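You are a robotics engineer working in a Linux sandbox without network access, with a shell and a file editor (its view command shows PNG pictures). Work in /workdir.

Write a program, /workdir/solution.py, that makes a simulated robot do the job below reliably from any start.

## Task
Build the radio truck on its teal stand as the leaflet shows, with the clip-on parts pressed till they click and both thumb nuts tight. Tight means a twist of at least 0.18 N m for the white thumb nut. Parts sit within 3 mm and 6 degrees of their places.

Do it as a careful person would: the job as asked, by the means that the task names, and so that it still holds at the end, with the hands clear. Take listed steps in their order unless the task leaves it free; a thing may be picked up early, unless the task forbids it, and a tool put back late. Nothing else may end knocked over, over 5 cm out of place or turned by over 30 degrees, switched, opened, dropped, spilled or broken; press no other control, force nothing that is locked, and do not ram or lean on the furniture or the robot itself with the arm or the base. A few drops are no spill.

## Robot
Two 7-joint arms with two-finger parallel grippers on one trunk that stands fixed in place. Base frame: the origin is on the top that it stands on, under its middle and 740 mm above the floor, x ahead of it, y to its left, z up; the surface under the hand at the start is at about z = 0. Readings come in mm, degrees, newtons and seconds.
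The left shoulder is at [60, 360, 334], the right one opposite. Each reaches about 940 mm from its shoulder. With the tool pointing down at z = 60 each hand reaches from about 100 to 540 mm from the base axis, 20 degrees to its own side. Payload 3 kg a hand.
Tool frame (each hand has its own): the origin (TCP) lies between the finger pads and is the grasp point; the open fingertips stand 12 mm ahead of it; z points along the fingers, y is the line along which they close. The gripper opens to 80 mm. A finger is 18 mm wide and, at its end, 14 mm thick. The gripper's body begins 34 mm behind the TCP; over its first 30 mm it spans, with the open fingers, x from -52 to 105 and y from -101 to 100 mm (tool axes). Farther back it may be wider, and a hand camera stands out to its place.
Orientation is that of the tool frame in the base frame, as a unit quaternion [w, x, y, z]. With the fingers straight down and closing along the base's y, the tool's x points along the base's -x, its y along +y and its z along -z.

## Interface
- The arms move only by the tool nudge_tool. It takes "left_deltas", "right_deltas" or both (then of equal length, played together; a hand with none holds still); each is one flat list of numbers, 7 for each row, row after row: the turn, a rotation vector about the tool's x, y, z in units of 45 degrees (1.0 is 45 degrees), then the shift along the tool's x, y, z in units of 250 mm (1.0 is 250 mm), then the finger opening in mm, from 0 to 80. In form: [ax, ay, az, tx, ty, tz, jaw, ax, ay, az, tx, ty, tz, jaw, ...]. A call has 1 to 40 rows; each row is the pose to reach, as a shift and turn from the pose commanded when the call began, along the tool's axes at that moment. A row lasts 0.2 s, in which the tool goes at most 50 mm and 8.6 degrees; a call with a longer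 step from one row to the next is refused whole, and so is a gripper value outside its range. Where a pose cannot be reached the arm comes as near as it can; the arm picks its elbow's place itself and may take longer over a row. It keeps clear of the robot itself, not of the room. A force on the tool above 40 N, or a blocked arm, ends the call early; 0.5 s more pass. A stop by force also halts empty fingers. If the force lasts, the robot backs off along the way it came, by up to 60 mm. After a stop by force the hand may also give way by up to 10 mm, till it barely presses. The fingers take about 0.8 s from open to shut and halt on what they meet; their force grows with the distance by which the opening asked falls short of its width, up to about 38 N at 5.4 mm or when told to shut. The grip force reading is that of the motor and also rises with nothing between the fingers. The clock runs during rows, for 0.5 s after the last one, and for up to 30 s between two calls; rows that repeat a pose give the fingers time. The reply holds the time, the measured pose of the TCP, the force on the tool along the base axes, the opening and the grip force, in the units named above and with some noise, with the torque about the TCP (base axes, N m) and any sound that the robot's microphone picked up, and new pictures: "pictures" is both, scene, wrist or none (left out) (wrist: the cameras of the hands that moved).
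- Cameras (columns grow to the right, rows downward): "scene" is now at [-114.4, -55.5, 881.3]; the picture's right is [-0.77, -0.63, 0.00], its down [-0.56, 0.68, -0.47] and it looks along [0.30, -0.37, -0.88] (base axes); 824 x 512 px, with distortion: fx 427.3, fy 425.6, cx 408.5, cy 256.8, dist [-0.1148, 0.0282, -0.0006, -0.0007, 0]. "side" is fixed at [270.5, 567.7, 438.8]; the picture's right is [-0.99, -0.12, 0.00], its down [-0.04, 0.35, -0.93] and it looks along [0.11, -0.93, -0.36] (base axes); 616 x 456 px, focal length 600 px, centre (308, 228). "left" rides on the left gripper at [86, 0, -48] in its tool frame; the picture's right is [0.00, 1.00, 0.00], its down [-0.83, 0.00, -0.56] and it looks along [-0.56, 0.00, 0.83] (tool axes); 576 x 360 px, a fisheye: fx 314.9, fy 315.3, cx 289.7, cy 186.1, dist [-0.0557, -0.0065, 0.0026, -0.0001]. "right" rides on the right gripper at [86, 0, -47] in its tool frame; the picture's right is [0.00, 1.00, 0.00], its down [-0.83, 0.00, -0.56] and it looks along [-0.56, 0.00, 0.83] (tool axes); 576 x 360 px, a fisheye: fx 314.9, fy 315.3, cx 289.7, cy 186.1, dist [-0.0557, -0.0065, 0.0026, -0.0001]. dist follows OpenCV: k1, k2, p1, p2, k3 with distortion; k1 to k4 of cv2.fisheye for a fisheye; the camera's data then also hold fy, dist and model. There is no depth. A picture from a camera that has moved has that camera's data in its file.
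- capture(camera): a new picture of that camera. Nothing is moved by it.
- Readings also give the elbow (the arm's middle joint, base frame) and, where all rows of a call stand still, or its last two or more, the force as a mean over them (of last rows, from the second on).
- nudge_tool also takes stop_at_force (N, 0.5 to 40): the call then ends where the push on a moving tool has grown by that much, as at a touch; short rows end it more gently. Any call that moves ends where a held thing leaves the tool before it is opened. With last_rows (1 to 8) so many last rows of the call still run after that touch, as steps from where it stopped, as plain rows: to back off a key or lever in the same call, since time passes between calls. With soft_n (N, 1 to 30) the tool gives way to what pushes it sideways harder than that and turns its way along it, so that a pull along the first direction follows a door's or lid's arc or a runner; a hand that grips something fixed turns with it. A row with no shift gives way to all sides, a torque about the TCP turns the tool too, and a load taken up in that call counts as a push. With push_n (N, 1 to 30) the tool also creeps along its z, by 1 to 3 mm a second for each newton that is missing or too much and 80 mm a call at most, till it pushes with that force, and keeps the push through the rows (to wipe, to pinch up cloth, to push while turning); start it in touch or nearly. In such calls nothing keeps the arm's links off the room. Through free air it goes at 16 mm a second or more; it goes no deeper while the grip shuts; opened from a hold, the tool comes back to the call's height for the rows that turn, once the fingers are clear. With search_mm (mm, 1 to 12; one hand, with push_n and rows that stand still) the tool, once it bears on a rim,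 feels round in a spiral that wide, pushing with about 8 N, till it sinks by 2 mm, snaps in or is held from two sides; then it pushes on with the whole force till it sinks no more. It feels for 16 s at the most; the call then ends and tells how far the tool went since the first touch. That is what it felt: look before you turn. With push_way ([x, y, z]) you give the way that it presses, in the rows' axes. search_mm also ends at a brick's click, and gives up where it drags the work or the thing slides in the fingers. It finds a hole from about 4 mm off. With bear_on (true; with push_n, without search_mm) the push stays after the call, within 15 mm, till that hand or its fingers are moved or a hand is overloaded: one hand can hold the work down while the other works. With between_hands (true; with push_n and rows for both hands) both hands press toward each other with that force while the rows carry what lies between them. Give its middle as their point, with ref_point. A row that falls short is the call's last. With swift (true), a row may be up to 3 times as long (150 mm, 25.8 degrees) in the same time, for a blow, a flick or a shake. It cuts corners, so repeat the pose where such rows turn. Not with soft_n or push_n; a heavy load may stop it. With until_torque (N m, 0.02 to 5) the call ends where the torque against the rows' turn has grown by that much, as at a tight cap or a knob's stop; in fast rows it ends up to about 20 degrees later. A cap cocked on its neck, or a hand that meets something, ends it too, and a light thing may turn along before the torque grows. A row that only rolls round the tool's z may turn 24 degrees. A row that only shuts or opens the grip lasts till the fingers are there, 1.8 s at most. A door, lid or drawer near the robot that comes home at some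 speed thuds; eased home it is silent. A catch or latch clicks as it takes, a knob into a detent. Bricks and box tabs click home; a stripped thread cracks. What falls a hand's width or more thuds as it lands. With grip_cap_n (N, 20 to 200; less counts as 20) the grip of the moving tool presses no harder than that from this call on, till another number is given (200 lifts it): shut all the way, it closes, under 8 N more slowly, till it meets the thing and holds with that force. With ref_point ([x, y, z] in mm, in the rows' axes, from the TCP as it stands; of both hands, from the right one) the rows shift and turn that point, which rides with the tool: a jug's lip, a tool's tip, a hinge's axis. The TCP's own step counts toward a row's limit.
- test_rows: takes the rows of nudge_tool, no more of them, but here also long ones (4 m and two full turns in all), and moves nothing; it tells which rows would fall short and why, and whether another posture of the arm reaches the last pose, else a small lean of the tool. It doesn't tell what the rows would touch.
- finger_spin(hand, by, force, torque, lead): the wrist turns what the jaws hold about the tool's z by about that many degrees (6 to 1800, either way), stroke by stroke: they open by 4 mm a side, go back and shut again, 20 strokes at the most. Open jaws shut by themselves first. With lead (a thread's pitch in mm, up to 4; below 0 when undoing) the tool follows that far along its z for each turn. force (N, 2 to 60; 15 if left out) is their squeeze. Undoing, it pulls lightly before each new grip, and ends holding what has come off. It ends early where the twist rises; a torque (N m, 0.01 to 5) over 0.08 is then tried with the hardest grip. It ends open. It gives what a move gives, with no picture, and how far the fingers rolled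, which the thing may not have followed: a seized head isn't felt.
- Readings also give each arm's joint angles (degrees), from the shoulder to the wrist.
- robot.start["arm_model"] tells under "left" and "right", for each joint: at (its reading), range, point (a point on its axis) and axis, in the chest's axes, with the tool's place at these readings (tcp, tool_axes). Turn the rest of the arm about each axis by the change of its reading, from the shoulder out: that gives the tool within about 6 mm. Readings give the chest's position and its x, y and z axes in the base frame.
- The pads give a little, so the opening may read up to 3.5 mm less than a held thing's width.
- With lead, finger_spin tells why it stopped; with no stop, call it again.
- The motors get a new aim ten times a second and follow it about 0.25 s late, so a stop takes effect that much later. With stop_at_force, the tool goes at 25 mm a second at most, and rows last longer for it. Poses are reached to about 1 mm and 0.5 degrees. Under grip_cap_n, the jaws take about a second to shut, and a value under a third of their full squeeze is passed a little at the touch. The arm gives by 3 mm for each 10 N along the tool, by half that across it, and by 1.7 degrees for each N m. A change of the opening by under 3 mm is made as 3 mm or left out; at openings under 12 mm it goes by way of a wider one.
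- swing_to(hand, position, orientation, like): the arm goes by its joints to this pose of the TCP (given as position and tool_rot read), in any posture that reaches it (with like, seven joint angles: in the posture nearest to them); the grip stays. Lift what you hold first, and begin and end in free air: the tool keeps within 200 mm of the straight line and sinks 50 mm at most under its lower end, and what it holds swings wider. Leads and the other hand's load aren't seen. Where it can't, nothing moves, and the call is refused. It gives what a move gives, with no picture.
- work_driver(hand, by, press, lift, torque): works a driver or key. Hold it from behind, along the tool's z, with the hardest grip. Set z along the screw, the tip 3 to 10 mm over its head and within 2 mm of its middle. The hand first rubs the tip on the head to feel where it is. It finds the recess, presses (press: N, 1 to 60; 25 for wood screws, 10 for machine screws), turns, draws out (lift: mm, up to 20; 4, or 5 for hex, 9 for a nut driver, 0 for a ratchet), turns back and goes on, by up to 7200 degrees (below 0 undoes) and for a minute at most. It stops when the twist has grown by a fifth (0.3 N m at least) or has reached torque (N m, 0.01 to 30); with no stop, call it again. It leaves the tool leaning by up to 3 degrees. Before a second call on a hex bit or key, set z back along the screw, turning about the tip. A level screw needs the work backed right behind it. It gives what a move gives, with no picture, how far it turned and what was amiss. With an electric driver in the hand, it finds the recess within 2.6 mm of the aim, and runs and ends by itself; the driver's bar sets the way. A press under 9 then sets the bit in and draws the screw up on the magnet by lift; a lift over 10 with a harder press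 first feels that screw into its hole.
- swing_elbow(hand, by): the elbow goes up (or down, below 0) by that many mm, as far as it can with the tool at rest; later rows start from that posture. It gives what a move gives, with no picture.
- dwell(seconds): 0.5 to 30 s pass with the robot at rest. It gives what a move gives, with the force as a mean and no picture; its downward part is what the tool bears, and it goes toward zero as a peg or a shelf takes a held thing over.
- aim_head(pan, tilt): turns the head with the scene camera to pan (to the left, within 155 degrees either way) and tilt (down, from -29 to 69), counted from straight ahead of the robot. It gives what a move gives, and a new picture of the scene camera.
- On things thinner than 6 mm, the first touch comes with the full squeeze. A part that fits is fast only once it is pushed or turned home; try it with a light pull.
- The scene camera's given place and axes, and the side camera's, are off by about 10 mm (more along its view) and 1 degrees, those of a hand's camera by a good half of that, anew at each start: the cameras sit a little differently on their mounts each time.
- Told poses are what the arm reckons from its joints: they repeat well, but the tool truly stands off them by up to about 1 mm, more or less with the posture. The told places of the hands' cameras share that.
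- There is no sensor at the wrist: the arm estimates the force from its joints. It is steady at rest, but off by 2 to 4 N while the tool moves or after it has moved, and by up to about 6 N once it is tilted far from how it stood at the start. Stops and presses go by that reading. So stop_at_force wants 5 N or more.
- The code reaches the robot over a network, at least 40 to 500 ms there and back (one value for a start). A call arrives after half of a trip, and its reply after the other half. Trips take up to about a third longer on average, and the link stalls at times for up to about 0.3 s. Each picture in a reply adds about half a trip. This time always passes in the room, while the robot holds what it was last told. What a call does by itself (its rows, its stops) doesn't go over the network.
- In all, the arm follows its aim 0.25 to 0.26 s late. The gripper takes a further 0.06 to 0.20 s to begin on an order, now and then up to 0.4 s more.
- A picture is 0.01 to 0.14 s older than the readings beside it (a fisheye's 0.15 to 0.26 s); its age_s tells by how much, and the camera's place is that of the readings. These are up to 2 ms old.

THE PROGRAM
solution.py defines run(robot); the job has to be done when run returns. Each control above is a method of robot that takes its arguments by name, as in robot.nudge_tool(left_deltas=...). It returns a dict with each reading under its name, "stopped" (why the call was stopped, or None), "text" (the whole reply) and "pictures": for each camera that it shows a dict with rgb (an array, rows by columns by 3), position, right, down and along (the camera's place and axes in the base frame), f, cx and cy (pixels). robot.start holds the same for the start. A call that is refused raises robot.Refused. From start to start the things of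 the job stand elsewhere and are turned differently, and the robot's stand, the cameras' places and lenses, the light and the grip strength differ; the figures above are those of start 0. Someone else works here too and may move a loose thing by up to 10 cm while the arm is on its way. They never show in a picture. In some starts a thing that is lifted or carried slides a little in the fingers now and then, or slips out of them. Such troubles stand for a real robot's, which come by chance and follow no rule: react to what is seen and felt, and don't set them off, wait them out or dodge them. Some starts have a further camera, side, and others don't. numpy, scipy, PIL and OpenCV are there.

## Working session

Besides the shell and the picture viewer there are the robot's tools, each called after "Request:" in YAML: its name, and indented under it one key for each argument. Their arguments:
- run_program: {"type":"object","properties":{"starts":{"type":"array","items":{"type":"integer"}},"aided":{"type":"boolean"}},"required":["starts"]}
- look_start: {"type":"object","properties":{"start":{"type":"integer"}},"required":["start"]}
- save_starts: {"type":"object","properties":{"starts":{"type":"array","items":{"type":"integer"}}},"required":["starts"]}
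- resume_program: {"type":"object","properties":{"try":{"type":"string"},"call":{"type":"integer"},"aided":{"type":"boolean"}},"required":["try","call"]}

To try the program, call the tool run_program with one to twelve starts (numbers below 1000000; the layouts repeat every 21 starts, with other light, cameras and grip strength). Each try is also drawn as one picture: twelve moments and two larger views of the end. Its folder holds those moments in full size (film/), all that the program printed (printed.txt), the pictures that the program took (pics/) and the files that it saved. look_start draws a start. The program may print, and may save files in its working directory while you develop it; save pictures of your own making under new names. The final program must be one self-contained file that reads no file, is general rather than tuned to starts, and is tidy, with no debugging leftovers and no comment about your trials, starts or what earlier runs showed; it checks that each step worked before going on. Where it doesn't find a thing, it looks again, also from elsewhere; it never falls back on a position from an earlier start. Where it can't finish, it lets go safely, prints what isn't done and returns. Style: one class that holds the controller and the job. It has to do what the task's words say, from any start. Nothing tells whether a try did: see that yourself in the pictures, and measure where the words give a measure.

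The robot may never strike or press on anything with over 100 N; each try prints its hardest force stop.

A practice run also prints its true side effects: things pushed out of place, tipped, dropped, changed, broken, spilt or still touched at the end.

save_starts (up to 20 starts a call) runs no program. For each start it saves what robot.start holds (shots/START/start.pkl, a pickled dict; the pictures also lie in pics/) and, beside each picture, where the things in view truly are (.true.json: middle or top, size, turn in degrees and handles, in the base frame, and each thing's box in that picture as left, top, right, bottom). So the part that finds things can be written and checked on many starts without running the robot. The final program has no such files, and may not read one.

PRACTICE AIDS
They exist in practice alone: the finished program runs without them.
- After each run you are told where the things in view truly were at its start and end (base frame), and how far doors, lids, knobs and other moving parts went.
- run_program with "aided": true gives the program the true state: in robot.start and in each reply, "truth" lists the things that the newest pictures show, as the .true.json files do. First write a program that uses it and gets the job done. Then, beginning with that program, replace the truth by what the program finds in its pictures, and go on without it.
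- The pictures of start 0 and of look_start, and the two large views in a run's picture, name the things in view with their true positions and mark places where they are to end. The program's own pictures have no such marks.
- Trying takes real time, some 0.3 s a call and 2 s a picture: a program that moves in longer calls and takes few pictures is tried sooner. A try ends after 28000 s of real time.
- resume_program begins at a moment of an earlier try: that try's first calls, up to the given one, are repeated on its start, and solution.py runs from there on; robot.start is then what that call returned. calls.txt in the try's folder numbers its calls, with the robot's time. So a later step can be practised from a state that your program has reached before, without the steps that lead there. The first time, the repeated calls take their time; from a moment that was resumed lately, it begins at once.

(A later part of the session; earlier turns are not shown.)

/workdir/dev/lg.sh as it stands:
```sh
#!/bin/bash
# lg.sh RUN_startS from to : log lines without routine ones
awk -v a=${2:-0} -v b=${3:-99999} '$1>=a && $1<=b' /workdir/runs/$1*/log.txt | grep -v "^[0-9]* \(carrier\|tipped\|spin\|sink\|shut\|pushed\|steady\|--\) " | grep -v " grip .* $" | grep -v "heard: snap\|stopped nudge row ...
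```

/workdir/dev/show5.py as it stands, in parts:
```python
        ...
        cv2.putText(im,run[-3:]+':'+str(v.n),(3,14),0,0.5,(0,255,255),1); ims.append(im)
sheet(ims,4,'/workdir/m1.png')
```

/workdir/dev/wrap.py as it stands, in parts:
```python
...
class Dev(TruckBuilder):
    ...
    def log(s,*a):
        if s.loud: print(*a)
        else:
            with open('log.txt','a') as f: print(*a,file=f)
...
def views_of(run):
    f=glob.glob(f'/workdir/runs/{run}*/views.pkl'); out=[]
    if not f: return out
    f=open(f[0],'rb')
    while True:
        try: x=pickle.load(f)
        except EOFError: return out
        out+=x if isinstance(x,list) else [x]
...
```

```bash
cd /workdir; ls runs/075_start130/film | head -20; for s in 130 133 138 141 144 121; do echo "=== $s"; W=125 dev/lg.sh 075_start$s | grep -v " mount \| gears \| clear \| found \| same .* 0\.[3-9][0-9] $\| same .* 1\(\.[0-9]*\)\? $\| pecks \[[-0-9. ]\{1,5\}\]\| == " | head -48; done
```

```text
00_0s.png
01_47s.png
02_121s.png
03_198s.png
04_335s.png
05_656s.png
06_813s.png
07_1120s.png
08_1379s.png
09_1710s.png
10_2371s.png
11_2523s.png
=== 130
124 shift seat right 1.34 0.42 [446.00 -127.51]
130 place seat 0.03 [-6.9 -4.3 -0.0 0.0 0.0 0.1] 1
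154 seek seat 11 []
154 shift seat left 1.90 0.42 [446.00 -127.51]
173 shift bull bar right 1.60 2.51 [460.00 -588.67]
178 place bull bar 0.50 [-0.7 0.1 0.1 -0.0 0.2 -0.1] 6
192 shift motor right 1.48 1.51 [295.00 -64.21]
203   refused swing_to right
213 shift spare wheel left 0.44 0.31 [490.00 -7.51]
232 shift roll bar left 3.78 3.88 [164.97 -111.96]
236 place roll bar 0.34 [-0.0 0.3 0.0 0.1 0.1 0.1] 6
269 seek roll bar 14 []
269 shift roll bar left 3.73 3.88 [164.97 -111.96]
272 place roll bar 0.46 [0.0 0.0 0.0 0.1 0.0 0.0] 6
282 put back
288 shift roll bar left 3.88 3.88 [164.97 -111.96]
306 shift battery left 0.79 0.66 [460.00 -202.51]
324 shift beacon left 1.11 0.65 [310.00 22.49]
340 shift nut left 6.28 0.93 [205.00 -217.51]
344   short left [182.1 -297.3 152.2] [0.2 -0.2 94.6] 0.17 [70 52 -2 68 38 93 44] [(row 2: the arm would meet the robot's bod
344 shift nut left 6.43 0.93 [205.00 -217.51]
364   refused swing_to right
388   refused swing_to right
549 shift bumper right 1.28 0.99 [265.00 -48.16]
565 SLID [0.0 11.0 0.0]
565 put back
573 shift bumper right 1.59 0.99 [265.00 -48.16]
659 shift body right 0.27 1.80 [339.05 -591.96]
738 put back
747 shift body right 1.65 1.05 [205.95 -23.06]
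946 pecks [2.9 2.9 2.9 2.7 2.8 2.8 2.8 2.7 2.9 1.0] at [1.1 -1.1 -0.3]
980 shift exhaust right 0.74 2.33 [194.55 -70.61]
985 place exhaust 0.39 [-0.0 -0.1 0.1 0.0 -0.0 -0.0] 6
987 place exhaust 0.49 [-0.0 -0.1 -0.0 -0.1 0.0 -0.0] 7
1022 pecks [2.3 2.8 0.3] at [-1.1 -0.8 0.1]
1071 draw out [0.00 0.00]
1096 thumb cab left 0.17 [-10.2 -2.2 62.3 -4.7 -17.6 -29.8]
=== 133
83 shift plain axle right 0.23 0.09 [160.00 187.11]
105 shift bull bar right 0.98 2.51 [396.16 -292.89]
121 shift roll bar right 0.95 3.91 [385.00 336.01]
137 shift battery right 0.98 0.56 [460.00 7.11]
153 shift exhaust right 0.58 2.33 [289.10 247.11]
169 shift chassis left 4.55 1.12 [220.00 -262.89]
281   short left [326.0 7.9 66.9] [0.2 -1.2 3.1] 0.41 [51 15 1 148 0 16 -38] []
282   short left [326.0 7.8 66.9] [0.2 -1.3 3.1] 0.41 [51 15 1 148 0 16 -38] []
286 inspect battery 8.74 0.74 [7.4 -0.2 0.7 0.1 11.9 -0.2]
294 inspect battery 2.83 0.73 [3.8 0.8 0.2 0.8 -0.6 -178.9]
319    heard: pop
384 shift bumper right 1.71 1.12 [456.23 -160.06]
481 inspect battery 2.78 0.80 [3.9 -0.2 1.3 -2.1 0.4 179.9]
481 inspect geared axle 2.64 0.90 [-0.2 1.1 -2.5 -0.5 -0.2 -0.1]
509 inspect body 3.39 1.13 [-0.1 0.3 0.1 0.1 1.6 0.1]
705 pecks [4.1 4.1 1.4] at [-0.7 -1.3 -0.2]
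=== 138
86 shift seat left 0.62 0.13 [431.00 -187.75]
105 shift roll bar right 2.00 3.83 [205.55 287.27]
125 shift spare wheel right 0.50 0.33 [460.00 112.25]
137 SLID [0.0 7.0 0.0]
142 shift beacon right 0.46 0.13 [415.00 -247.75]
158 shift exhaust right 1.37 2.68 [154.10 -22.75]
160 place exhaust 0.47 [-0.2 -0.2 0.3 -0.1 0.0 -0.0] 6
169   SLIP  []
195 seek exhaust 11 [exhaust]
263 seek exhaust 28 []
263 shift exhaust left 2.46 2.65 [124.10 -157.75]
283 shift bumper right 0.78 0.97 [463.77 -114.93]
318 place chassis 0.41 [0.1 0.2 -0.2 -0.0 0.1 -0.0] 6
351 SLID [0.0 2.7 0.0]
516 shift bull bar left 2.89 2.54 [186.16 -217.75]
569 pecks [2.8 4.8 2.7] at [0.1 -0.2 -0.0]
736 shift roll bar right 1.25 3.80 [209.97 276.69]
808 place exhaust 0.45 [-0.0 -0.1 0.4 -5.2 -0.0 0.0] 1
842   SLIP  []
851 inspect aerial 0.52 0.15 [0.6 2.0 0.1 0.3 -0.3 -0.0]
877 seek aerial 13 []
877 shift aerial right 0.37
886 drag aerial [27.71 16.00] [-1.0 3.9 1.8]
887 dragged [27.7 16.0 -0.0] [-0.6 2.0 2.1]
919 seek aerial 14 []
930 SLID [2.0 1.0 -0.8]
=== 141
152 review chassis 0.47
152 seek exhaust 28 []
152 shift aerial right 2.16 1.58 [430.00 -281.86]
168 shift bull bar right 0.92 2.74 [473.68 -456.28]
180 SLID [-1.0 5.6 0.0]
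185 shift roll bar right 2.88 4.30 [104.97 122.59]
203 shift spare wheel left 0.63 0.31 [460.00 93.14]
223 shift receiver right 0.90 0.38 [415.00 -446.86]
243 shift nut right 0.60 0.13 [475.00 18.14]
260 shift bumper right 0.58 1.10 [455.65 -56.86]
276 shift chassis left 4.47 1.09 [235.00 -296.86]
307 place chassis 0.42 [-0.9 -0.1 -0.0 0.0 -0.1 -0.4] 1
353 seek chassis 20 []
367 place chassis 0.38 [0.2 0.1 0.3 -0.1 -0.1 0.0] 6
369 place chassis 0.46 [-0.1 0.1 0.1 0.0 0.0 -0.0] 7
387 shift motor right 2.73 1.66 [341.65 165.28]
494 pecks [5.2 5.1 4.8 2.2] at [1.4 -0.2 -0.2]
610 SLID [1.3 1.4 0.0]
629 pecks [2.7 2.7 5.1 4.7 5.0 4.7 4.6 4.7 2.6] at [0.7 0.6 0.2]
734   SLIP  []
756 seek nut 10 []
756 shift nut right 0.78 0.13 [430.00 183.14]
863 shift roll bar right 2.17 3.75 [164.97 138.69]
917 pecks [3.0 3.0 3.0 2.9 2.8 2.7 2.8 3.2 3.1 2.5 2.4 2.2] at [0.7 -0.7 -3.0]
953 place exhaust 0.38 [0.1 -0.6 0.1 -1.2 0.0 0.0] 6
1088 pecks [4.55 1.85] at [0.2 1.7 -0.0]
=== 144
85 shift bull bar left 1.34 1.17 [397.80 -206.15]
104 shift seat left 0.33 0.20 [264.00 -247.34]
121 shift spare wheel left 0.59 0.41 [205.00 -202.34]
137 shift battery right 1.04 0.56 [445.00 -157.34]
157 shift nut right 1.51 0.20 [235.00 157.66]
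173 shift nut right 1.01 0.40 [460.00 -442.34]
191 shift exhaust left 2.21 2.69 [201.90 -266.89]
196 place exhaust 0.50 [-0.1 -0.1 -0.1 -0.1 0.0 0.0] 6
266 thumb motor left 0.99 [6.5 1.0 32.8 0.0 -9.0 -0.0]
398 place bumper 0.49 [-0.0 0.0 0.1 0.0 -0.0 0.1] 7
455 pecks [2.4 3.2 3.2 0.9] at [1.5 -0.5 0.0]
621 shift roll bar right 1.48 3.82 [191.10 247.66]
671 pecks [2.4 2.9 2.6 3.3 3.4 3.0 2.8 3.3 2.3 3.6 3.5 3.6 0.9] at [-0.5 -0.6 -0.2]
706 place exhaust 0.32 [-0.0 0.5 0.3 -2.5 0.0 -0.0] 1
730 seek exhaust 11 []
732 place exhaust 0.35 [-0.1 -0.1 0.0 0.0 0.0 0.0] 6
734 place exhaust 0.40 [0.0 -0.3 -0.1 -0.2 0.0 0.0] 7
=== 121
85 shift plain axle right 0.66 0.41 [490.00 -534.90]
99 same plain axle 0.10 
108 shift body right 1.00 0.87 [309.05 -595.45]
124 shift seat right 0.00
132 drag seat [-76.00 -131.64] [0.3 -0.5 1.3]
133 dragged [-76.0 -131.6 0.0] [0.3 0.7 0.5]
159 seek seat 11 []
159 shift motor left 0.41 1.51 [427.14 -23.25]
177 shift roll bar right 1.42 3.87 [415.55 120.13]
196 shift receiver left 5.54 20 [145.00 -174.90]
216 shift exhaust left 2.04 2.74 [164.55 -58.00]
232 shift chassis right 8.33 0.82 [220.00 -219.90]
245   refused swing_to right
356 SLID [0.4 3.3 0.0]
467 shift bull bar right 2.91 2.27 [420.58 -458.58]
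497   refused swing_to right
578 put back
608   refused swing_to right
610   refused swing_to right
611   short right [380.8 -154.7 188.0] [55.8 55.2 40.0] 24.08 [74 -19 -64 164 -87 1 -175] [(row 9: the arm would meet the rob
611   refused swing_to right
612   short right [333.7 -181.4 158.8] [8.7 28.5 10.8] 9.32 [77 -33 -68 173 -56 21 -209] [(row 4: the arm would meet the robo
612 put back
641   refused swing_to right
661 inspect body 2.68 1.26 [-1.0 0.7 -1.2 -0.3 0.7 0.1]
836   SLIP  []
849 inspect roll bar 0.31 0.21 [0.2 0.8 -0.3 -0.0 -0.1 -0.2]
873 seek roll bar 12 []
873 shift roll bar left 0.54
881 drag roll bar [-56.00 96.99] [-0.6 0.5 4.2]
882 dragged [-56.0 97.0 0.0] [3.9 -3.3 5.0]
908 seek roll bar 11 []
908 shift roll bar left 1.18 3.70 [190.55 10.08]
945 pecks [2.4 2.8 2.4 3.0 2.9 2.9 2.7 2.7 2.9 2.4 2.4 2.5 2.3 2.8 2.7 2.7 2.8 2.9 2.6 2.8 2.6 2.3 2.4 2.4 3.0 2.9 3.0 2.9 2.
965 SLID [-1.6 4.3 0.0]
1002 pecks [5.5 5.5 5.9 2.7] at [1.3 -0.4 0.0]
1036 shift cab right 1.69 0.13 [415.00 35.10]
1051 SLID [0.0 2.3 0.0]
1137 pecks [3.58 1.68] at [0.1 1.6 0.2]
```

```bash
cd /workdir; cat > dev/ends.py <<'E'
"ends.py RUN : the two large end views of each try of a run, side by side"
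import sys,glob,cv2,numpy as np
ims=[]
for f in sorted(glob.glob(f'/workdir/runs/{sys.argv[1]}*/film.png')):
    im=cv2.imread(f); print(f,im.shape); ims.append(im)
E
./py dev/ends.py 075
```

```text
/workdir/runs/075_start121/film.png (1000, 1280, 3)
/workdir/runs/075_start130/film.png (1000, 1280, 3)
/workdir/runs/075_start133/film.png (1000, 1280, 3)
/workdir/runs/075_start138/film.png (1000, 1280, 3)
/workdir/runs/075_start141/film.png (1000, 1280, 3)
/workdir/runs/075_start144/film.png (1000, 1280, 3)
```

```bash
cd /workdir; cat > dev/ends.py <<'E'
"ends.py RUN : the lower part of each try's picture (the large end views), tiled"
import sys,glob,cv2,numpy as np
ims=[]
for f in sorted(glob.glob(f'/workdir/runs/{sys.argv[1]}*/film.png'))[int(sys.argv[2]) if len(sys.argv)>2 else 0:][:6]:
    im=cv2.imread(f)[600:].copy(); cv2.putText(im,f.split('/')[-2],(5,390),0,0.8,(0,255,255),2); ims.append(cv2.resize(im,None,fx=0.78,fy=0.78,interpolation=cv2.INTER_AREA))
ims+=[ims[0]*0]*(len(ims)%2)
cv2.imwrite('/workdir/m1.png',np.vstack([np.hstack(ims[i:i+2]) for i in range(0,len(ims),2)]))
E
./py dev/ends.py 075; awk '$1>=270 && $1<=330' runs/075_start133/log.txt | cut -c1-150; echo; awk '$1>=555 && $1<=665' runs/075_start121/log.txt | cut -c1-170
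```

```text
274 same battery 1 
274 carrier [0.9 0.7 -0.3 -0.0 -0.0 -0.2] 0.39 202
276 carrier [0.8 0.7 -0.5 0.0 -0.0 -0.1] 0.38 379
278 carrier [1.0 0.6 -1.0 0.0 -0.1 -0.1] 0.40 515
280 sink [0.4 -1.1 2.1] [2.6 0.9 3.7]
281   short left [326.0 7.9 66.9] [0.2 -1.2 3.1] 0.41 [51 15 1 148 0 16 -38] []
281 sink [0.2 -1.2 3.1] [1.6 1.9 6.5]
282   short left [326.0 7.8 66.9] [0.2 -1.3 3.1] 0.41 [51 15 1 148 0 16 -38] []
282 sink [0.2 -1.3 3.1] [1.8 1.6 6.1]
283 clear 0 0 [-3.8 inf -3.2 inf -3.7 inf -2.9 inf -3.3 inf]
286 carrier [1.0 0.6 -0.6 -0.0 0.1 -0.1] 0.38 287
286 inspect battery 8.74 0.74 [7.4 -0.2 0.7 0.1 11.9 -0.2]
294 carrier [1.4 0.8 -1.4 0.0 -0.0 -0.2] 0.36 1297
294 inspect battery 2.83 0.73 [3.8 0.8 0.2 0.8 -0.6 -178.9]
294 -- receiver 1 440s
294 == receiver right 0.38 [0 0 17 0 0 0] 8.00 4.00 [0 0]
299 place receiver 1.20 [2.7 -1.1 0.2 -0.0 0.0 0.4] 6
301 place receiver 1.04 [-0.0 0.1 0.4 -0.0 0.0 -0.2] 7
303 shut 31.60 31.60 36.50 [0.1 0.2 -0.1 0.1 -0.2 0.1]
309 same receiver 1 
309 carrier [-0.3 -0.3 0.0 0.0 0.0 -0.0] 0.34 230
311 carrier [-0.4 -0.6 -0.0 0.1 0.1 -0.0] 0.38 418
313 carrier [-0.4 -0.6 -0.0 0.1 0.1 -0.0] 0.40 580
315 pecks [0.59] at [-0.0 0.1 -0.1]
316 pushed [0.4 0.4 -0.8] 11.60
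317 pushed [0.7 0.6 -1.1] 24.10
318    heard: snap
318 pushed [0.5 0.6 -1.5] 29.40
319    heard: pop
320 clear 0 0 [-3.5 inf -3.2 inf -3.2 inf -2.8 inf -2.8 inf]
322 -- geared axle 1 475s
322 == geared axle left 0.49 [0 -44 4 6 6 -90] 8.00 4.00 [16 16]
327 place geared axle 0.82 [-0.1 0.2 -0.2 0.2 0.0 -0.0] 6
329 place geared axle 0.80 [-0.2 0.2 -0.1 0.2 0.0 0.0] 7

556   stopped nudge row 3 (right hand): touch [-0.6 -1.0 -1.3]
556 sink [-0.1 0.2 2.5] [-0.6 -1.0 -1.3]
558 carrier [1.0 0.7 1.1 -0.2 0.4 0.3] 0.48 774
560 sink [-0.0 -0.3 0.3] [-0.5 -0.9 -1.3]
561 tipped [5 4 2 0 4 3 15 40 41 38 32 24 18 17 17 14]
562   stopped nudge row 5 (right hand): touch [-1.7 -1.3 -0.3]
562 sink [-0.1 0.2 2.5] [-1.7 -1.3 -0.3]
564   stopped nudge row 2 (right hand): touch [-0.9 -1.1 -1.5]
564 sink [0.1 -0.2 2.4] [-0.9 -1.1 -1.5]
566   stopped nudge row 3 (right hand): touch [0.0 -1.8 1.0]
566 sink [-0.1 -0.1 2.6] [0.0 -1.8 1.0]
568 carrier [1.0 0.7 1.1 -0.2 0.4 0.1] 0.48 771
570 sink [-0.2 0.3 0.3] [0.5 -0.8 -0.8]
571 tipped [5 4 2 1 4 2 14 43 42 39 33 24 18 18 17 13]
572   stopped nudge row 5 (right hand): touch [-0.6 -1.0 -0.4]
572 sink [0.1 0.4 2.8] [-0.6 -1.0 -0.4]
574   stopped nudge row 3 (right hand): touch [-1.2 -1.4 -1.6]
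574 sink [0.0 -0.1 2.8] [-1.2 -1.4 -1.6]
576   stopped nudge row 2 (right hand): touch [-0.3 -0.1 -0.4]
576 sink [0.1 0.2 2.6] [-0.3 -0.1 -0.4]
578 put back
587 -- body 2 832s
587 == body right 1.31 [11 0 17 0 8 0] 8.00 4.00 [8 7]
595 carrier [-0.1 -0.0 -0.1 -0.0 -0.1 -0.0] 0.38 751
595 inspect battery 1.19 1.05 [-0.8 -0.1 1.0 0.0 0.5 -0.1]
595 carrier [-0.1 -0.0 -0.1 -0.0 -0.1 -0.0] 0.38 751
595 inspect geared axle 0.84 0.88 [-0.1 0.4 -0.8 -0.2 -0.3 -0.5]
595 carrier [-0.1 -0.0 -0.1 -0.0 -0.1 -0.0] 0.38 751
595 inspect plain axle 0.17 0.79 [-0.2 -0.6 -0.1 -0.0 0.1 0.2]
600 place body 1.20 [-0.4 -0.5 0.2 -0.1 -0.4 -0.4] 1
602 place body 1.09 [0.0 -0.0 -0.2 -0.0 -0.2 0.0] 2
604 shut 55.40 55.40 31.60 [-0.1 0.1 -0.1 0.0 0.1 0.3]
608   refused swing_to right
610   refused swing_to right
611   short right [380.8 -154.7 188.0] [55.8 55.2 40.0] 24.08 [74 -19 -64 164 -87 1 -175] [(row 9: the arm would meet the robot's body; short by 24.0 mm and 6.0 degrees)]
611   refused swing_to right
612   short right [333.7 -181.4 158.8] [8.7 28.5 10.8] 9.32 [77 -33 -68 173 -56 21 -209] [(row 4: the arm would meet the robot's body; short by 8.0 mm and 2.0 degrees)]
612 put back
617   stopped nudge row 3 (right hand): touch [0.2 0.8 0.8]
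620 -- body 3 879s
620 == body right 1.41 [12 0 17 25 0 178] 8.00 4.00 [15 15]
628 carrier [0.5 0.9 -0.1 -0.0 0.5 0.0] 0.42 649
628 inspect battery 1.05 0.95 [-0.4 -0.2 -0.5 0.2 -1.2 0.2]
628 carrier [0.5 0.9 -0.1 -0.0 0.5 0.0] 0.42 649
628 inspect geared axle 0.33 0.85 [-0.2 0.3 -0.2 -0.2 0.2 -0.5]
628 carrier [0.5 0.9 -0.1 -0.0 0.5 0.0] 0.42 649
628 inspect plain axle 0.32 0.86 [-0.2 -0.8 -0.4 -0.1 0.4 0.2]
633 place body 1.20 [-0.0 -0.2 -0.4 0.1 0.3 0.4] 1
635 place body 1.11 [-0.4 -0.0 -0.6 -0.1 0.3 -0.0] 2
637 shut 55.40 55.40 32.10 [-0.5 0.1 0.2 0.0 -0.1 0.2]
641   refused swing_to right
643 same body 0.84 
643 carrier [0.5 0.9 -0.1 -0.0 0.5 0.0] 0.42 649
645 carrier [0.5 0.9 -0.1 -0.0 0.5 0.0] 0.42 649
647 carrier [0.5 0.9 -0.1 0.0 0.5 0.0] 0.42 650
649 sink [0.1 -0.0 0.1] [-0.8 1.1 0.2]
650 tipped [0 0 0 0 0 0 0 0 0 0 0 0 0 0 0 0]
651   stopped nudge row 5 (right hand): touch [-0.4 0.8 -0.7]
651 sink [-0.4 0.5 2.4] [-0.4 0.8 -0.7]
653   stopped nudge row 3 (right hand): touch [-0.2 0.4 1.0]
653 sink [0.1 0.4 1.6] [-0.2 0.4 1.0]
655 sink [-0.7 0.5 0.1] [-0.4 1.1 2.1]
656 tipped [0 1 0 0 0 0 0 0 0 0 0 0 0 0 0 0]
657 sink [0.1 0.2 0.4] [-0.5 1.7 0.0]
658 clear 0 0 [inf inf inf inf inf inf inf inf inf inf]
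661 carrier [0.6 0.9 0.0 -0.0 0.0 -0.0] 0.10 12
661 inspect body 2.68 1.26 [-1.0 0.7 -1.2 -0.3 0.7 0.1]
661 -- spare wheel 1 935s
661 == spare wheel left 0.39 [0 0 17 0 0 0] 8.00 4.00 [0 0]
```

View /workdir/m1.png

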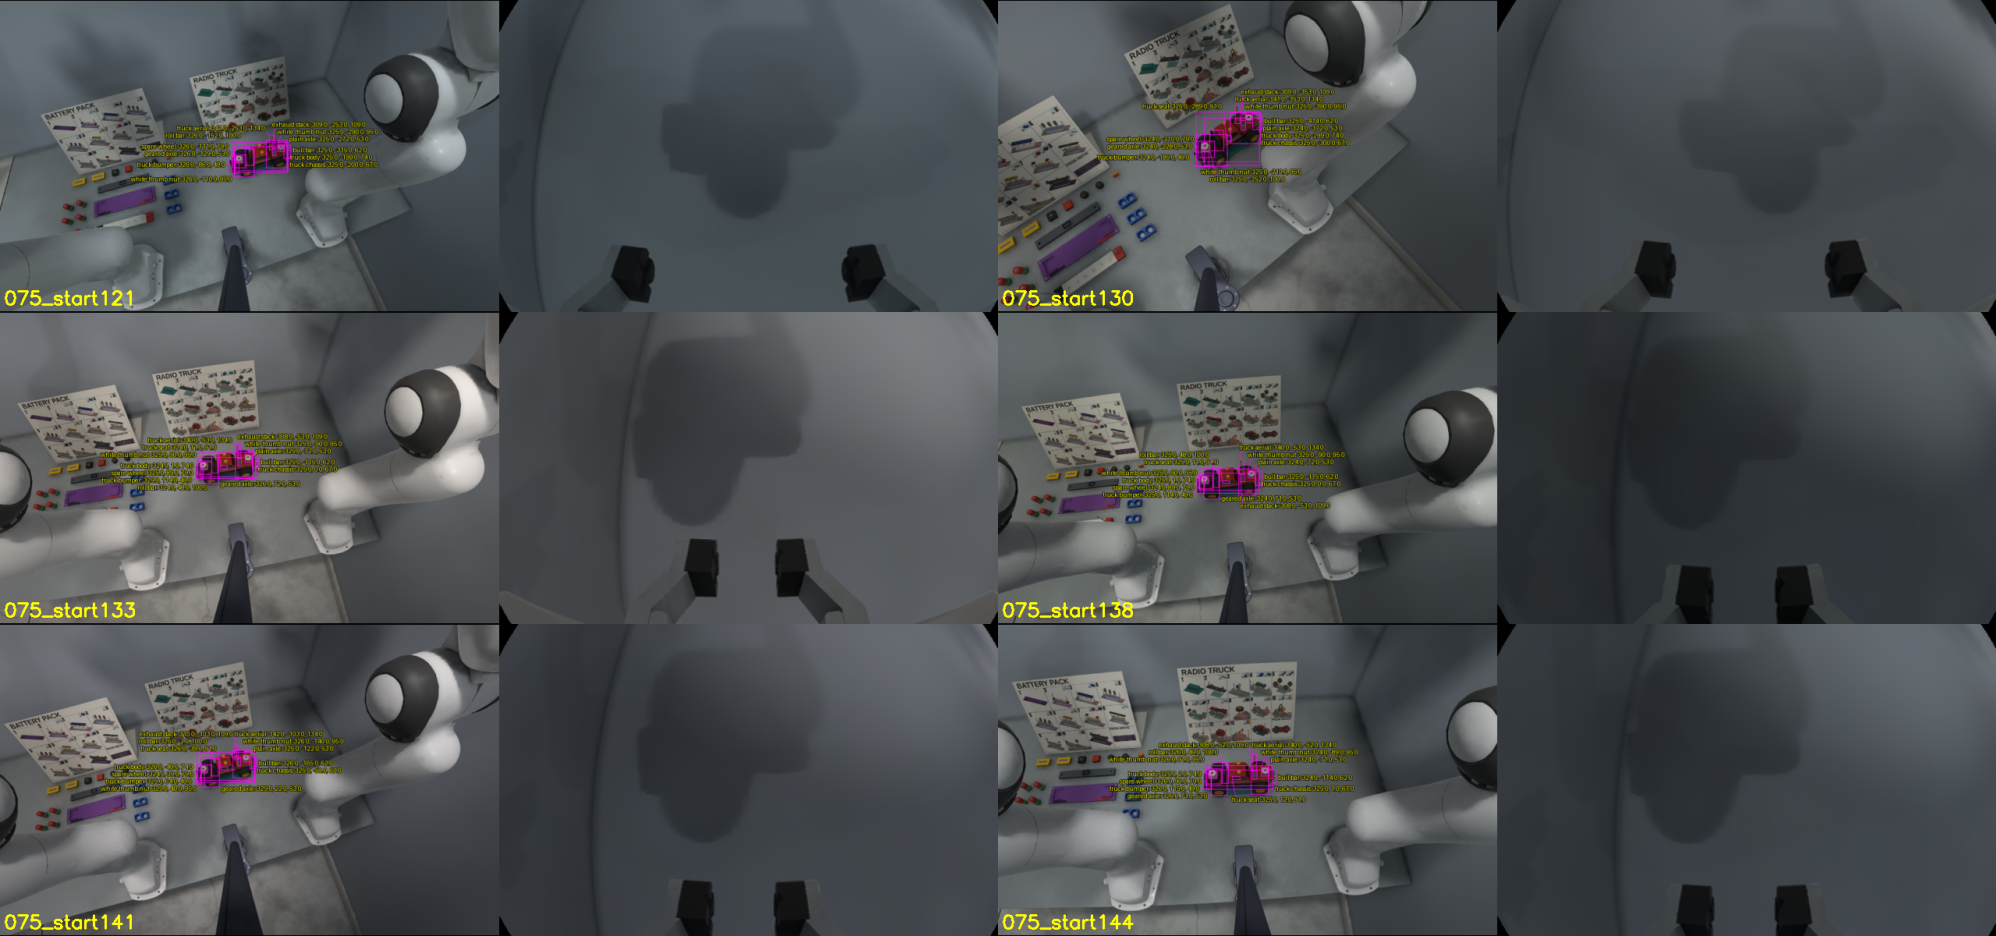

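```bash
cd /workdir; cat runs/0[4-7]*/log.txt | grep heard | sed 's/^[0-9]* *//' | sort | uniq -c | sort -rn | head -20; grep -B4 -A2 "heard.*pop" runs/0[4-7]*/log.txt | cut -c6-150 | head -90; cd dev; cat t_tr.py; ../py t_tr.py 075_start133 receiver 305 500 | cut -c1-200 | head -12;  ../py t_tr.py 075_start133 battery 270 520 | cut -c1-200 | head -30
```

```text
    502 heard: snap
      3 SLIP stopped (right hand): the held thing left the tool; the commanded pose is now the measured one ['heard: thud']
      2 heard: thud
      1 heard: pop
      1 SLIP stopped in row 1 (right hand): the held thing left the tool; the commanded pose is now the measured one ['heard: thud']
      1 SLIP stopped in row 1 (left hand): the held thing left the tool; the commanded pose is now the measured one ['heard: thud']
      1 SLIP stopped (left hand): the held thing left the tool; the commanded pose is now the measured one ['heard: thud']
075_start133/log.txt-316 pushed [0.4 0.4 -0.8] 11.60
075_start133/log.txt-317 pushed [0.7 0.6 -1.1] 24.10
075_start133/log.txt-318    heard: snap
075_start133/log.txt-318 pushed [0.5 0.6 -1.5] 29.40
075_start133/log.txt:319    heard: pop
075_start133/log.txt-320 clear 0 0 [-3.5 inf -3.2 inf -3.2 inf -2.8 inf -2.8 inf]
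075_start133/log.txt-322 -- geared axle 1 475s
from wrap import *
import sys
run,name=sys.argv[1:3]; last=None
for v in views_of(run):
    for t in v.truth:
        if name in t.get('name',''):
            s=str({k:x for k,x in t.items() if k not in('box','name','size')})
            if s!=last and v.n>=int(sys.argv[3]) and v.n<=int(sys.argv[4]): print(v.n,s[:200])
            last=s
309 {'centre': [325.0, -37.0, 126.0], 'yaw': -91.0, 'tilt': 0, 'foot_top_z': [118.0, 134.0]}
311 {'centre': [325.0, -38.0, 80.0], 'yaw': -91.0, 'tilt': 0, 'foot_top_z': [72.0, 88.0]}
313 {'centre': [324.0, -37.0, 62.0], 'yaw': -91.0, 'tilt': 0, 'foot_top_z': [54.0, 71.0]}
327 {'centre': [324.0, -37.0, 51.0], 'yaw': -91.0, 'tilt': 0, 'foot_top_z': [43.0, 59.0]}
274 {'centre': [325.0, 9.0, 127.0], 'yaw': -89.0, 'tilt': 0, 'foot_top_z': [118.0, 135.0]}
276 {'centre': [326.0, 8.0, 83.0], 'yaw': -89.0, 'tilt': 0, 'foot_top_z': [75.0, 92.0]}
278 {'centre': [326.0, 8.0, 65.0], 'yaw': -90.0, 'tilt': 0, 'foot_top_z': [57.0, 74.0]}
286 {'centre': [325.0, 6.0, 53.0], 'yaw': -89.0, 'tilt': 7, 'foot_top_z': [42.0, 64.0]}
327 {'centre': [325.0, 6.0, 53.0], 'yaw': -90.0, 'tilt': 7, 'foot_top_z': [42.0, 64.0]}
```

```bash
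cd /workdir; ls runs/075_start133 | grep -v "^state" | head -20; grep -n "^31[5-9]\|^320" runs/075_start133/calls.txt | cut -c1-250
```

```text
calls.txt
film
film.png
log.txt
pics
printed.txt
solution.py
views.pkl
315:315 700.1 s nudge_tool
316:316 702.0 s nudge_tool
317:317 704.0 s nudge_tool
318:318 705.9 s nudge_tool
319:319 707.6 s nudge_tool
320:320 709.0 s nudge_tool
```

```bash
cd /workdir/dev; cat > st_insp.py <<'E'
from wrap import *
import re,os,collections
out=collections.defaultdict(list)
for f in sorted(glob.glob('/workdir/runs/06[4-9]*/log.txt')+glob.glob('/workdir/runs/07*/log.txt')):
    run=f.split('/')[-2]; vs={v.n:v for v in views_of(run)}
    for l in open(f):
        m=re.match(r'(\d+) inspect ([a-z ]+) (\S+) (\S+) \[(.*)\]',l)
        if not m or m[2] not in ('battery','geared axle','plain axle','spare wheel','body','chassis'): continue
        v=vs.get(int(m[1])); 
        if v is None or not v.truth or float(m[4])<0.3: continue
        st=[T for k,T,s in v.things if k=='stand'][0]
        t=[t for t in v.truth if m[2] in t['name']]
        if not t: continue
        t=t[0]; out[m[2]].append((float(m[3]),float(m[4]),run,m[1],m[5],[round(t['centre'][0]-st[0,3]),round(t['centre'][1]-st[1,3]),t['centre'][2]],t['tilt']))
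for k,v in out.items():
    v.sort(reverse=True); print(k,len(v),np.percentile([x[0] for x in v],[50,75,90]))
    for x in v[:12]:
        if x[0]>1.7: print('   ',*x)
E
../py st_insp.py | cut -c1-150; grep -n '"battery"\|"chassis"' -A7 ../src/20_parts.py | sed -n 1,50p | cut -c1-160
```

```text
chassis 47 [0.81 1.1  1.54]
    8.28 0.36 070_start59 843 -0.1 6.2 -0.1 -0.1 0.1 -3.2 [55, -30, 56.0] 23
    2.02 0.61 066_start33 228 0.6 -0.3 -0.7 -0.2 0.6 0.1 [-1, -1, 67.0] 0
    1.84 0.62 075_start133 226 -0.9 0.1 -1.5 -0.0 -0.2 -0.7 [0, -1, 67.0] 0
battery 113 [1.04 1.54 2.95]
    13.76 0.33 066_start27 986 -10.1 -5.7 1.3 24.1 24.1 -11.9 [1, 11, 51.0] 0
    13.14 0.75 066_start27 1155 11.9 -12.1 1.5 -24.1 -24.0 -12.2 [1, 11, 51.0] 0
    9.58 0.83 066_start27 865 9.3 -8.5 0.2 0.3 0.1 179.2 [1, 11, 51.0] 0
    9.34 0.67 067_start52 292 12.9 0.3 1.0 -0.2 -23.8 -0.1 [0, 7, 47.0] 11
    9.09 0.84 072_start105 786 0.8 0.8 1.3 0.2 -23.5 -0.7 [1, 9, 51.0] 0
    8.89 0.87 073_start111 330 -1.9 -0.4 1.1 0.1 24.0 -0.1 [-1, 11, 51.0] 0
    8.77 0.83 067_start42 797 0.6 0.1 0.9 0.2 -23.9 -1.0 [0, 10, 51.0] 0
    8.74 0.74 075_start133 286 7.4 -0.2 0.7 0.1 11.9 -0.2 [0, 5, 53.0] 7
    7.79 0.87 066_start27 703 -3.2 2.9 1.2 11.9 11.8 -0.1 [1, 9, 51.0] 0
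    5.73 0.92 067_start56 552 0.5 -1.4 1.4 0.1 -11.9 -1.4 [-1, 10, 51.0] 0
    5.04 0.73 071_start79 395 -1.0 0.0 0.7 -0.0 -12.0 0.9 [1, 9, 51.0] 0
    2.98 0.81 067_start45 555 -0.2 0.0 2.9 -0.1 0.2 -0.2 [1, 10, 51.0] 0
geared axle 103 [0.66 1.02 1.56]
    7.37 0.58 066_start27 968 1.4 3.2 -1.2 0.5 -0.6 179.4 [2, 72, 53.0] 30
    6.87 0.61 066_start27 865 1.0 3.4 -1.1 0.1 -0.0 179.1 [2, 72, 53.0] 30
    2.64 0.9 075_start133 481 -0.2 1.1 -2.5 -0.5 -0.2 -0.1 [2, 71, 53.0] 1
    2.63 0.7 066_start27 977 0.8 2.3 -0.2 0.0 -13.7 -0.8 [2, 72, 53.0] 30
    2.1 0.8 066_start27 874 0.5 1.8 -0.3 0.5 -0.2 -0.4 [2, 72, 53.0] 30
    2.01 0.86 067_start54 386 -0.2 -1.0 1.1 1.7 -0.0 -0.4 [-2, 71, 54.0] 2
    1.88 0.84 066_start32 457 1.3 0.1 -1.2 -0.2 -0.0 -0.4 [-1, 70, 53.0] 11
    1.77 0.81 066_start27 807 0.6 0.2 -1.5 -0.6 0.1 -0.0 [2, 72, 53.0] 22
plain axle 103 [0.4  0.91 1.29]
    4.71 0.73 066_start32 457 0.9 -3.9 -1.0 0.4 0.3 178.6 [-3, -74, 53.0] 21
    4.12 0.75 066_start32 467 1.2 -3.4 -0.9 0.0 0.0 -0.9 [-3, -74, 53.0] 21
    3.17 0.75 066_start27 977 1.6 -1.4 -0.1 0.1 -0.2 -1.6 [-1, -71, 53.0] 7
    3.15 0.76 066_start27 874 1.1 -1.5 -0.0 0.0 0.0 -1.9 [-1, -71, 53.0] 6
    2.53 0.62 067_start56 562 -0.4 -2.7 0.2 0.1 0.5 179.1 [1, -72, 53.0] 1
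body 48 [1.8  2.52 4.17]
    5.23 0.93 066_start27 943 -0.2 2.0 -0.2 1.1 -0.3 -1.7 [1, 2, 74.0] 0
    4.99 0.97 066_start27 951 -0.3 1.6 -0.7 0.2 0.0 -1.7 [1, 2, 74.0] 0
    4.72 0.91 066_start27 848 -0.7 1.7 -0.4 -0.2 -0.1 -1.5 [1, 2, 74.0] 0
    4.71 1.09 064_start0 775 0.3 -0.0 1.0 -1.9 -1.4 -0.4 [2, 1, 77.0] 3
    4.62 0.81 066_start27 840 -1.1 3.2 0.4 5.2 0.6 -1.0 [1, 2, 74.0] 0
    3.98 0.98 064_start0 786 -0.1 0.7 1.5 -2.2 -0.7 -0.6 [2, 1, 77.0] 3
    3.89 1.03 066_start33 518 0.0 -2.3 -2.0 -0.3 -0.1 0.8 [-2, 0, 74.0] 0
    3.39 1.13 075_start133 509 -0.1 0.3 0.1 0.1 1.6 0.1 [0, 0, 77.0] 2
    3.36 0.76 066_start35 564 -0.2 1.4 -0.8 -0.1 -0.1 -0.9 [2, 1, 74.0] 0
    3.06 1.07 071_start61 572 0.8 0.8 -2.0 -0.1 0.5 -0.2 [0, 0, 74.0] 0
    2.93 0.98 064_start2 571 -0.1 -1.5 -0.3 -0.0 0.1 0.7 [-1, 1, 74.0] 0
    2.68 1.26 075_start121 661 -1.0 0.7 -1.2 -0.3 0.7 0.1 [1, 0, 74.0] 0
spare wheel 43 [0.8  1.03 1.28]
    2.02 0.74 064_start0 819 0.3 -0.3 -1.5 -0.4 -1.2 0.3 [1, 88, 79.0] 2
63:    "chassis": chassis_solids(),
64-    "motor": [box(-8.8, 8.8, -13, 13, 0, 4.8, "metal"), disc(-7.8, 11.6, 11.2, 8.4, "metal"),
65-              disc(-12.8, -7.8, 11.2, 8.4, "blue"), disc(12.4, 19.6, 11.2, 5.4, "brass")],
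66:    "battery": [box(-22.6, 22.6, -13.1, 13.1, 0.4, 16.2, "green")],
67-    "receiver": [box(-10.8, 10.8, -15.8, 15.8, 0, 16, "blue")]
68-                + [box(-7.2, 7.2, y - 1.1, y + 1.1, 15, 16.2, "hole") for y in (-9, -3, 3, 9)] + sockets(9),
69-    "geared axle": axle_solids(True),
70-    "plain axle": axle_solids(False),
71-    "bumper": [box(-8, 8, -26, 26, 0, 12, "black"), box(-16.3, -8, -28.8, 28.8, 0, 12.6, "black")]
72-              + [box(-16.7, -15, s * 15.7, s * 26.3, 2.5, 9, "red") for s in BOTH] + sockets(12),
73-    "bull bar": [box(-8, 8, -25.9, 25.9, 0, 8, "metal"), box(8, 16.8, -28.6, 28.6, 0, 12.5, "metal")]
--
104:SYMMETRIES.update(dict.fromkeys(("battery", "receiver", "roll bar"), spins("z", 2)))
105-SYMMETRIES.update(dict.fromkeys(("exhaust", "aerial", "beacon"), spins("z", 24)))
106-SYMMETRIES.update({kind: flipped(spins("z", 24), shift(z=height) @ turn("y", 180))
107-                   for kind, height in (("spare wheel", 17.9), ("nut", 13.6))})
108-SYMMETRIES.update({"geared axle": spins("y", 24), "plain axle": flipped(spins("y", 24), turn("z", 180))})
109-
110-
111-def socket_marks(*ys):
--
123:    "battery": (shift(z=16.6) @ turn("x", 180),
124-                [(patch(range(-14, 15, 2), range(-7, 8), 16.3), patch((-19.5, 19.5), range(-8, 9, 2), 16.3), (0.07, 0, 0))]),
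125-    "receiver": (shift(z=16) @ turn("x", 180),
126-                 [(patch(range(-5, 6, 2), (-3, 3), 16.3), patch((-5, 0, 5), (-13, 13), 16.3), (0, 0, -0.13))]),
127-    "bumper": (shift(z=12) @ turn("x", 180), socket_marks(-12, 12)),
128-    "beacon": (shift(z=15.4) @ turn("x", 180), socket_marks(0)),
129-    "geared axle": (turn("z", 180), [(*(spins("y", 12)[:, :3, 0] * 8.7 + [0, y, 0] for y in (16.8, 0)), (0.32, 0, 0))]),
130-}
--
174:STEPS = (("chassis", "stand", (0, 0, 34)), ("motor", "chassis", (-57.6, 0, 8)), ("battery", "chassis", (-9.7, 0, 8)),
175:         ("receiver", "chassis", (37, 0, 8)), ("geared axle", "chassis", (-72, 0, 19)), ("plain axle", "chassis", (72, 0, 19)),
176:         ("bumper", "chassis", (-110, 0, 8)), ("bull bar", "chassis", (110, 0, 8)), ("body", "chassis", (0, 0, 22.6)),
177:         ("spare wheel", "body", (-90, 0, 13.8)), ("nut", "chassis", (-90, 0, 54.3)), ("nut", "chassis", (90, 0, 53.6)),
178-         ("roll bar", "body", (-48, 0, 14.2)), ("seat", "body", (-9.6, 0, 17)), ("exhaust", "body", (53.2, -16, 31.3)),
179-         ("aerial", "body", (53.2, 16, 31.3)), ("cab", "body", (1, 0, 13.8)), ("beacon", "cab", (0, -15.8, 48.5)),
180-         ("beacon", "cab", (0, 15.8, 48.5)))
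181-CLIPPED = ("motor", "receiver", "bumper", "bull bar", "roll bar", "seat", "exhaust", "aerial", "cab", "beacon")
182-# How high a part stands over its seat while it rests on top of the studs.
183-STUD = 3.7
184-# The pitch of the posts' thread, and how far above its seat a nut begins on it.
--
187:ENTRIES = {"chassis": 7, "battery": 6, "geared axle": 12, "plain axle": 12, "body": 37, "spare wheel": 28, "nut": 11}
188-# How far above its seat the body meets the front post a second time, at the hole in its hood.
189-LEDGE = 28
190-# Parts that hide their seat from the hand's camera.
191:HIDING = ("chassis", "body", "spare wheel", "nut", "cab")
192-# Parts far out on the chassis, which tips off its stand unless its other end is held down while they are pressed.
193-OUTBOARD = ("motor", "bumper", "bull bar")
194-# Parts that might fall off if they were let go before they click.
```

```bash
cd /workdir/dev; cat > st_sink.py <<'E'
import glob,re,collections,sys
out=collections.defaultdict(list)
for f in sorted(glob.glob('/workdir/runs/06[4-9]*/log.txt')+glob.glob('/workdir/runs/07*/log.txt')):
    k=None
    for l in open(f):
        m=re.match(r'\d+ == ([a-z ]+) (left|right)',l)
        if m: k=m[1]; out[k].append('\n'+f.split('/')[-2][1:].replace('start','')+':')
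        if re.match(r'\d+ shift ',l): k=None
        m=re.match(r'\d+ sink \[(\S+) (\S+) (\S+)\] \[\S+ \S+ (\S+)\]',l)
        if m and k: out[k].append('%s,%s,%s/%.0f'%(m[1],m[2],m[3],float(m[4])))
        m=re.match(r'\d+ inspect ([a-z ]+) (\S+) (\S+) \[(\S+) (\S+) (\S+)',l)
        if m and k==m[1]: out[k].append('<%s|%s %s %s>'%(m[2],m[4],m[5],m[6]))
print(' '.join(out[sys.argv[1]]))
E
../py st_sink.py battery | cut -c1-170; sed -n 1,62p ../src/20_parts.py | grep -n "def chassis_solids" -A22 | cut -c1-170
```

```text
64_0: 0.1,0.0,-0.4/-1 -0.1,0.2,-0.1/1 <0.83|-0.7 0.4 -0.1> 
64_10: 
64_10: 0.7,0.0,-0.2/-0 -0.2,0.0,0.0/1 <1.29|-1.0 0.4 -0.2> 
64_2: 0.1,0.0,0.6/-1 -0.1,-0.1,0.1/-1 <1.50|-0.2 -0.2 1.4> 
64_3: 0.2,-0.3,0.1/3 0.4,-0.1,0.5/4 <1.69|-1.4 0.8 -0.6> 
66_27: 0.6,0.3,0.3/0 -0.0,0.2,0.1/1 <0.94|-0.7 0.9 -0.6> 
66_27: <1.10|-0.6 -0.0 0.8> 
66_29: 0.1,-0.1,0.3/3 0.0,-0.0,1.3/5 <0.78|-0.4 0.5 0.5> 
66_32: 0.1,-0.1,0.2/2 -0.2,-0.0,0.2/2 <1.00|-0.8 0.6 -0.3> 
66_33: -0.4,0.8,2.2/1 0.1,0.0,0.5/1 <1.06|-1.0 -0.1 -0.2> 
66_34: 0.1,0.2,-0.2/-0 0.0,-0.0,-0.3/-0 <1.21|-1.2 0.6 -0.7> 
66_35: 0.3,-0.4,0.0/2 0.2,-0.1,0.0/0 <0.53|0.2 0.3 0.4> 
67_42: 0.1,-0.3,2.8/2 0.1,0.3,0.1/1 0.1,-0.1,0.5/1 <0.53|0.2 0.3 0.4> 
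67_45: 0.3,-0.1,-0.2/1 0.1,-0.1,-0.2/2 <1.29|-0.2 0.2 1.2> 
67_48: 0.2,0.2,0.9/3 0.1,0.1,1.0/3 <0.21|-1.3 0.4 -0.1> 
67_52: -0.4,0.1,0.5/2 -0.1,0.2,0.2/2 <9.34|12.9 0.3 1.0> <1.94|0.5 -0.0 -1.8> 
67_54: -0.3,0.4,0.5/1 0.0,0.1,0.1/2 <0.07|-1.0 0.1 0.0> 
67_56: -0.0,0.2,-0.4/0 -0.1,-0.0,0.3/1 <0.21|-0.2 -0.5 0.1> 
70_57: 0.2,-0.1,0.6/1 0.3,0.1,0.7/2 <0.52|0.5 0.1 -0.5> 
70_58: 0.3,0.1,-0.1/2 0.1,-0.2,0.6/4 <0.40|-0.4 -0.4 -0.4> 
70_59: -0.3,0.1,0.4/0 -0.2,-0.1,0.4/-0 <0.49|0.3 0.9 0.4> 
70_60: 0.1,-0.2,0.1/0 0.3,-0.3,0.2/0 <0.81|-0.1 0.3 0.8> 
70_73: -0.1,-0.2,-0.3/-1 -0.1,0.2,-0.4/-1 <0.95|-0.6 -0.0 0.8> 
70_77: 0.2,0.3,1.9/2 0.2,0.2,2.8/0 0.1,0.4,-0.6/0 <0.14|-0.9 0.4 -0.0> 
71_43: 0.5,0.5,2.5/2 -0.4,-0.1,0.0/2 <1.16|-0.8 0.3 1.1> 
71_61: -0.1,-0.2,0.1/-1 -0.1,0.0,-0.2/-1 <0.60|-0.1 0.4 0.5> 
71_76: 0.2,-0.2,0.0/2 0.3,0.1,-0.1/1 <0.44|-0.9 0.3 -0.4> 
71_79: 0.3,0.6,-0.1/-0 0.1,0.1,-0.1/-0 <5.04|-1.0 0.0 0.7> <1.17|0.0 0.2 -0.9> 
71_80: 0.2,0.0,0.1/1 -0.0,0.3,-0.2/1 <0.53|0.4 0.2 0.4> 
71_94: -0.3,-0.0,-0.2/-2 -0.2,-0.1,-0.4/-1 <1.09|-0.5 0.5 0.9> 
72_105: 0.2,-0.7,1.8/4 0.5,-0.3,0.2/2 <0.16|-0.3 0.9 0.1> 
72_107: 0.1,-0.2,0.1/0 0.0,-0.1,1.1/2 <0.18|-0.8 0.5 -0.1> 
72_108: 0.1,-0.7,3.3/2 -0.3,-0.0,-0.1/1 0.0,-0.2,0.5/1 <0.75|-0.3 0.8 0.5> 
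72_110: -0.1,0.0,0.0/0 -0.2,0.0,-0.2/2 <0.95|-0.7 0.1 0.9> 
72_113: 0.3,-0.2,0.6/1 -0.1,0.1,0.5/1 <1.22|-0.3 0.3 1.2> 
72_119: 0.0,0.1,-0.3/1 -0.2,0.0,-0.3/1 <0.31|-0.7 0.7 -0.2> 
73_109: -0.2,0.3,0.3/-0 -0.1,-0.0,-0.0/-0 <0.39|-0.6 -0.2 0.3> 
73_111: -0.2,-0.8,1.2/-0 -0.1,-0.4,0.0/-1 <8.89|-1.9 -0.4 1.1> <0.40|-0.6 0.1 0.3> 
73_112: 0.6,-0.1,0.4/1 -0.0,0.2,0.1/0 <0.53|-0.3 0.4 0.4> 
73_114: 0.7,-0.0,2.3/1 0.4,0.5,2.8/2 0.4,0.5,2.8/1 <0.25|-0.9 0.1 0.2> 
73_116: 0.1,-0.1,0.4/0 0.2,0.1,-0.1/-0 <0.31|-1.8 0.2 0.2> 
73_117: 0.3,-0.3,0.0/1 0.4,-0.1,0.0/2 <0.73|-1.2 0.1 -0.7> 
75_121: 0.4,-0.1,-0.6/1 0.1,-0.0,0.2/4 <0.48|-0.1 -0.7 0.1> 
75_130: 0.5,-0.1,0.1/0 0.1,-0.2,0.1/1 <0.40|-0.8 -0.0 0.2> 
75_133: 0.4,-1.1,2.1/4 0.2,-1.2,3.1/6 0.2,-1.3,3.1/6 <8.74|7.4 -0.2 0.7> <2.83|3.8 0.8 0.2> 
75_138: 0.1,-0.3,0.2/1 0.1,-0.0,0.5/3 <0.33|-1.8 -0.1 -0.0> 
75_141: -0.1,0.1,-0.1/-1 -0.0,0.2,-0.3/-1 <0.62|-0.4 -0.0 -0.5> 
75_144: 0.1,0.1,0.1/1 -0.1,-0.1,-0.0/2 <0.35|-1.0 -0.3 -0.2>
30:def chassis_solids():
31-    solids = [box(-117.9, 117.9, -25.9, 25.9, 0, 8, "grey"), peg(-25, 0, -0.1, 8.1, 5.3, "hole"),
32-              peg(25, 0, -0.1, 8.1, 3.3, "hole")]
33-    for s in BOTH:
34-        solids += [peg(s * 90, 0, 8, 64.5, 2.9, "metal"), stud(-57.6, s * 7, 8), stud(37, s * 9, 8),
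35-                   box(-60, 60, s * 23.1, s * 25.9, 8, 12, "grey"), box(-36, 16.5, s * 14.3, s * 17, 8, 13, "grey"),
36-                   box(s * 23.8 - 9.7, s * 26.3 - 9.7, -17, 17, 8, 13, "grey")]
37-        for t in BOTH:
38-            solids += [stud(s * 110, t * 12, 8)]
39-            solids += [box(s * 72 + u * 3.4, s * 72 + u * 12, t * 23.1, t * 25.9, 8, 27.8, "grey") for u in BOTH]
40-    return solids
41-
42-
43-def body_solids():
44-    solids = [box(-115.6, 113.4, -27.7, 27.7, 5, 13.8, "red"), box(-30.8, 32.8, -23.6, 23.6, 13.8, 15.5, "black"),
45-              box(41, 113.4, -27.7, 27.7, 13.8, 31, "red"), peg(-90, 0, 0, 13.9, 3.6, "hole"),
46-              peg(90, 0, 0, 31.1, 3.6, "hole")]
47-    for s in BOTH:
48-        solids += [stud(-48, s * 12, 13.8), stud(-9.6, s * 9, 15.5), stud(53.2, s * 16, 31)]
49-    return solids
50-
51-
52-def axle_solids(geared):
```

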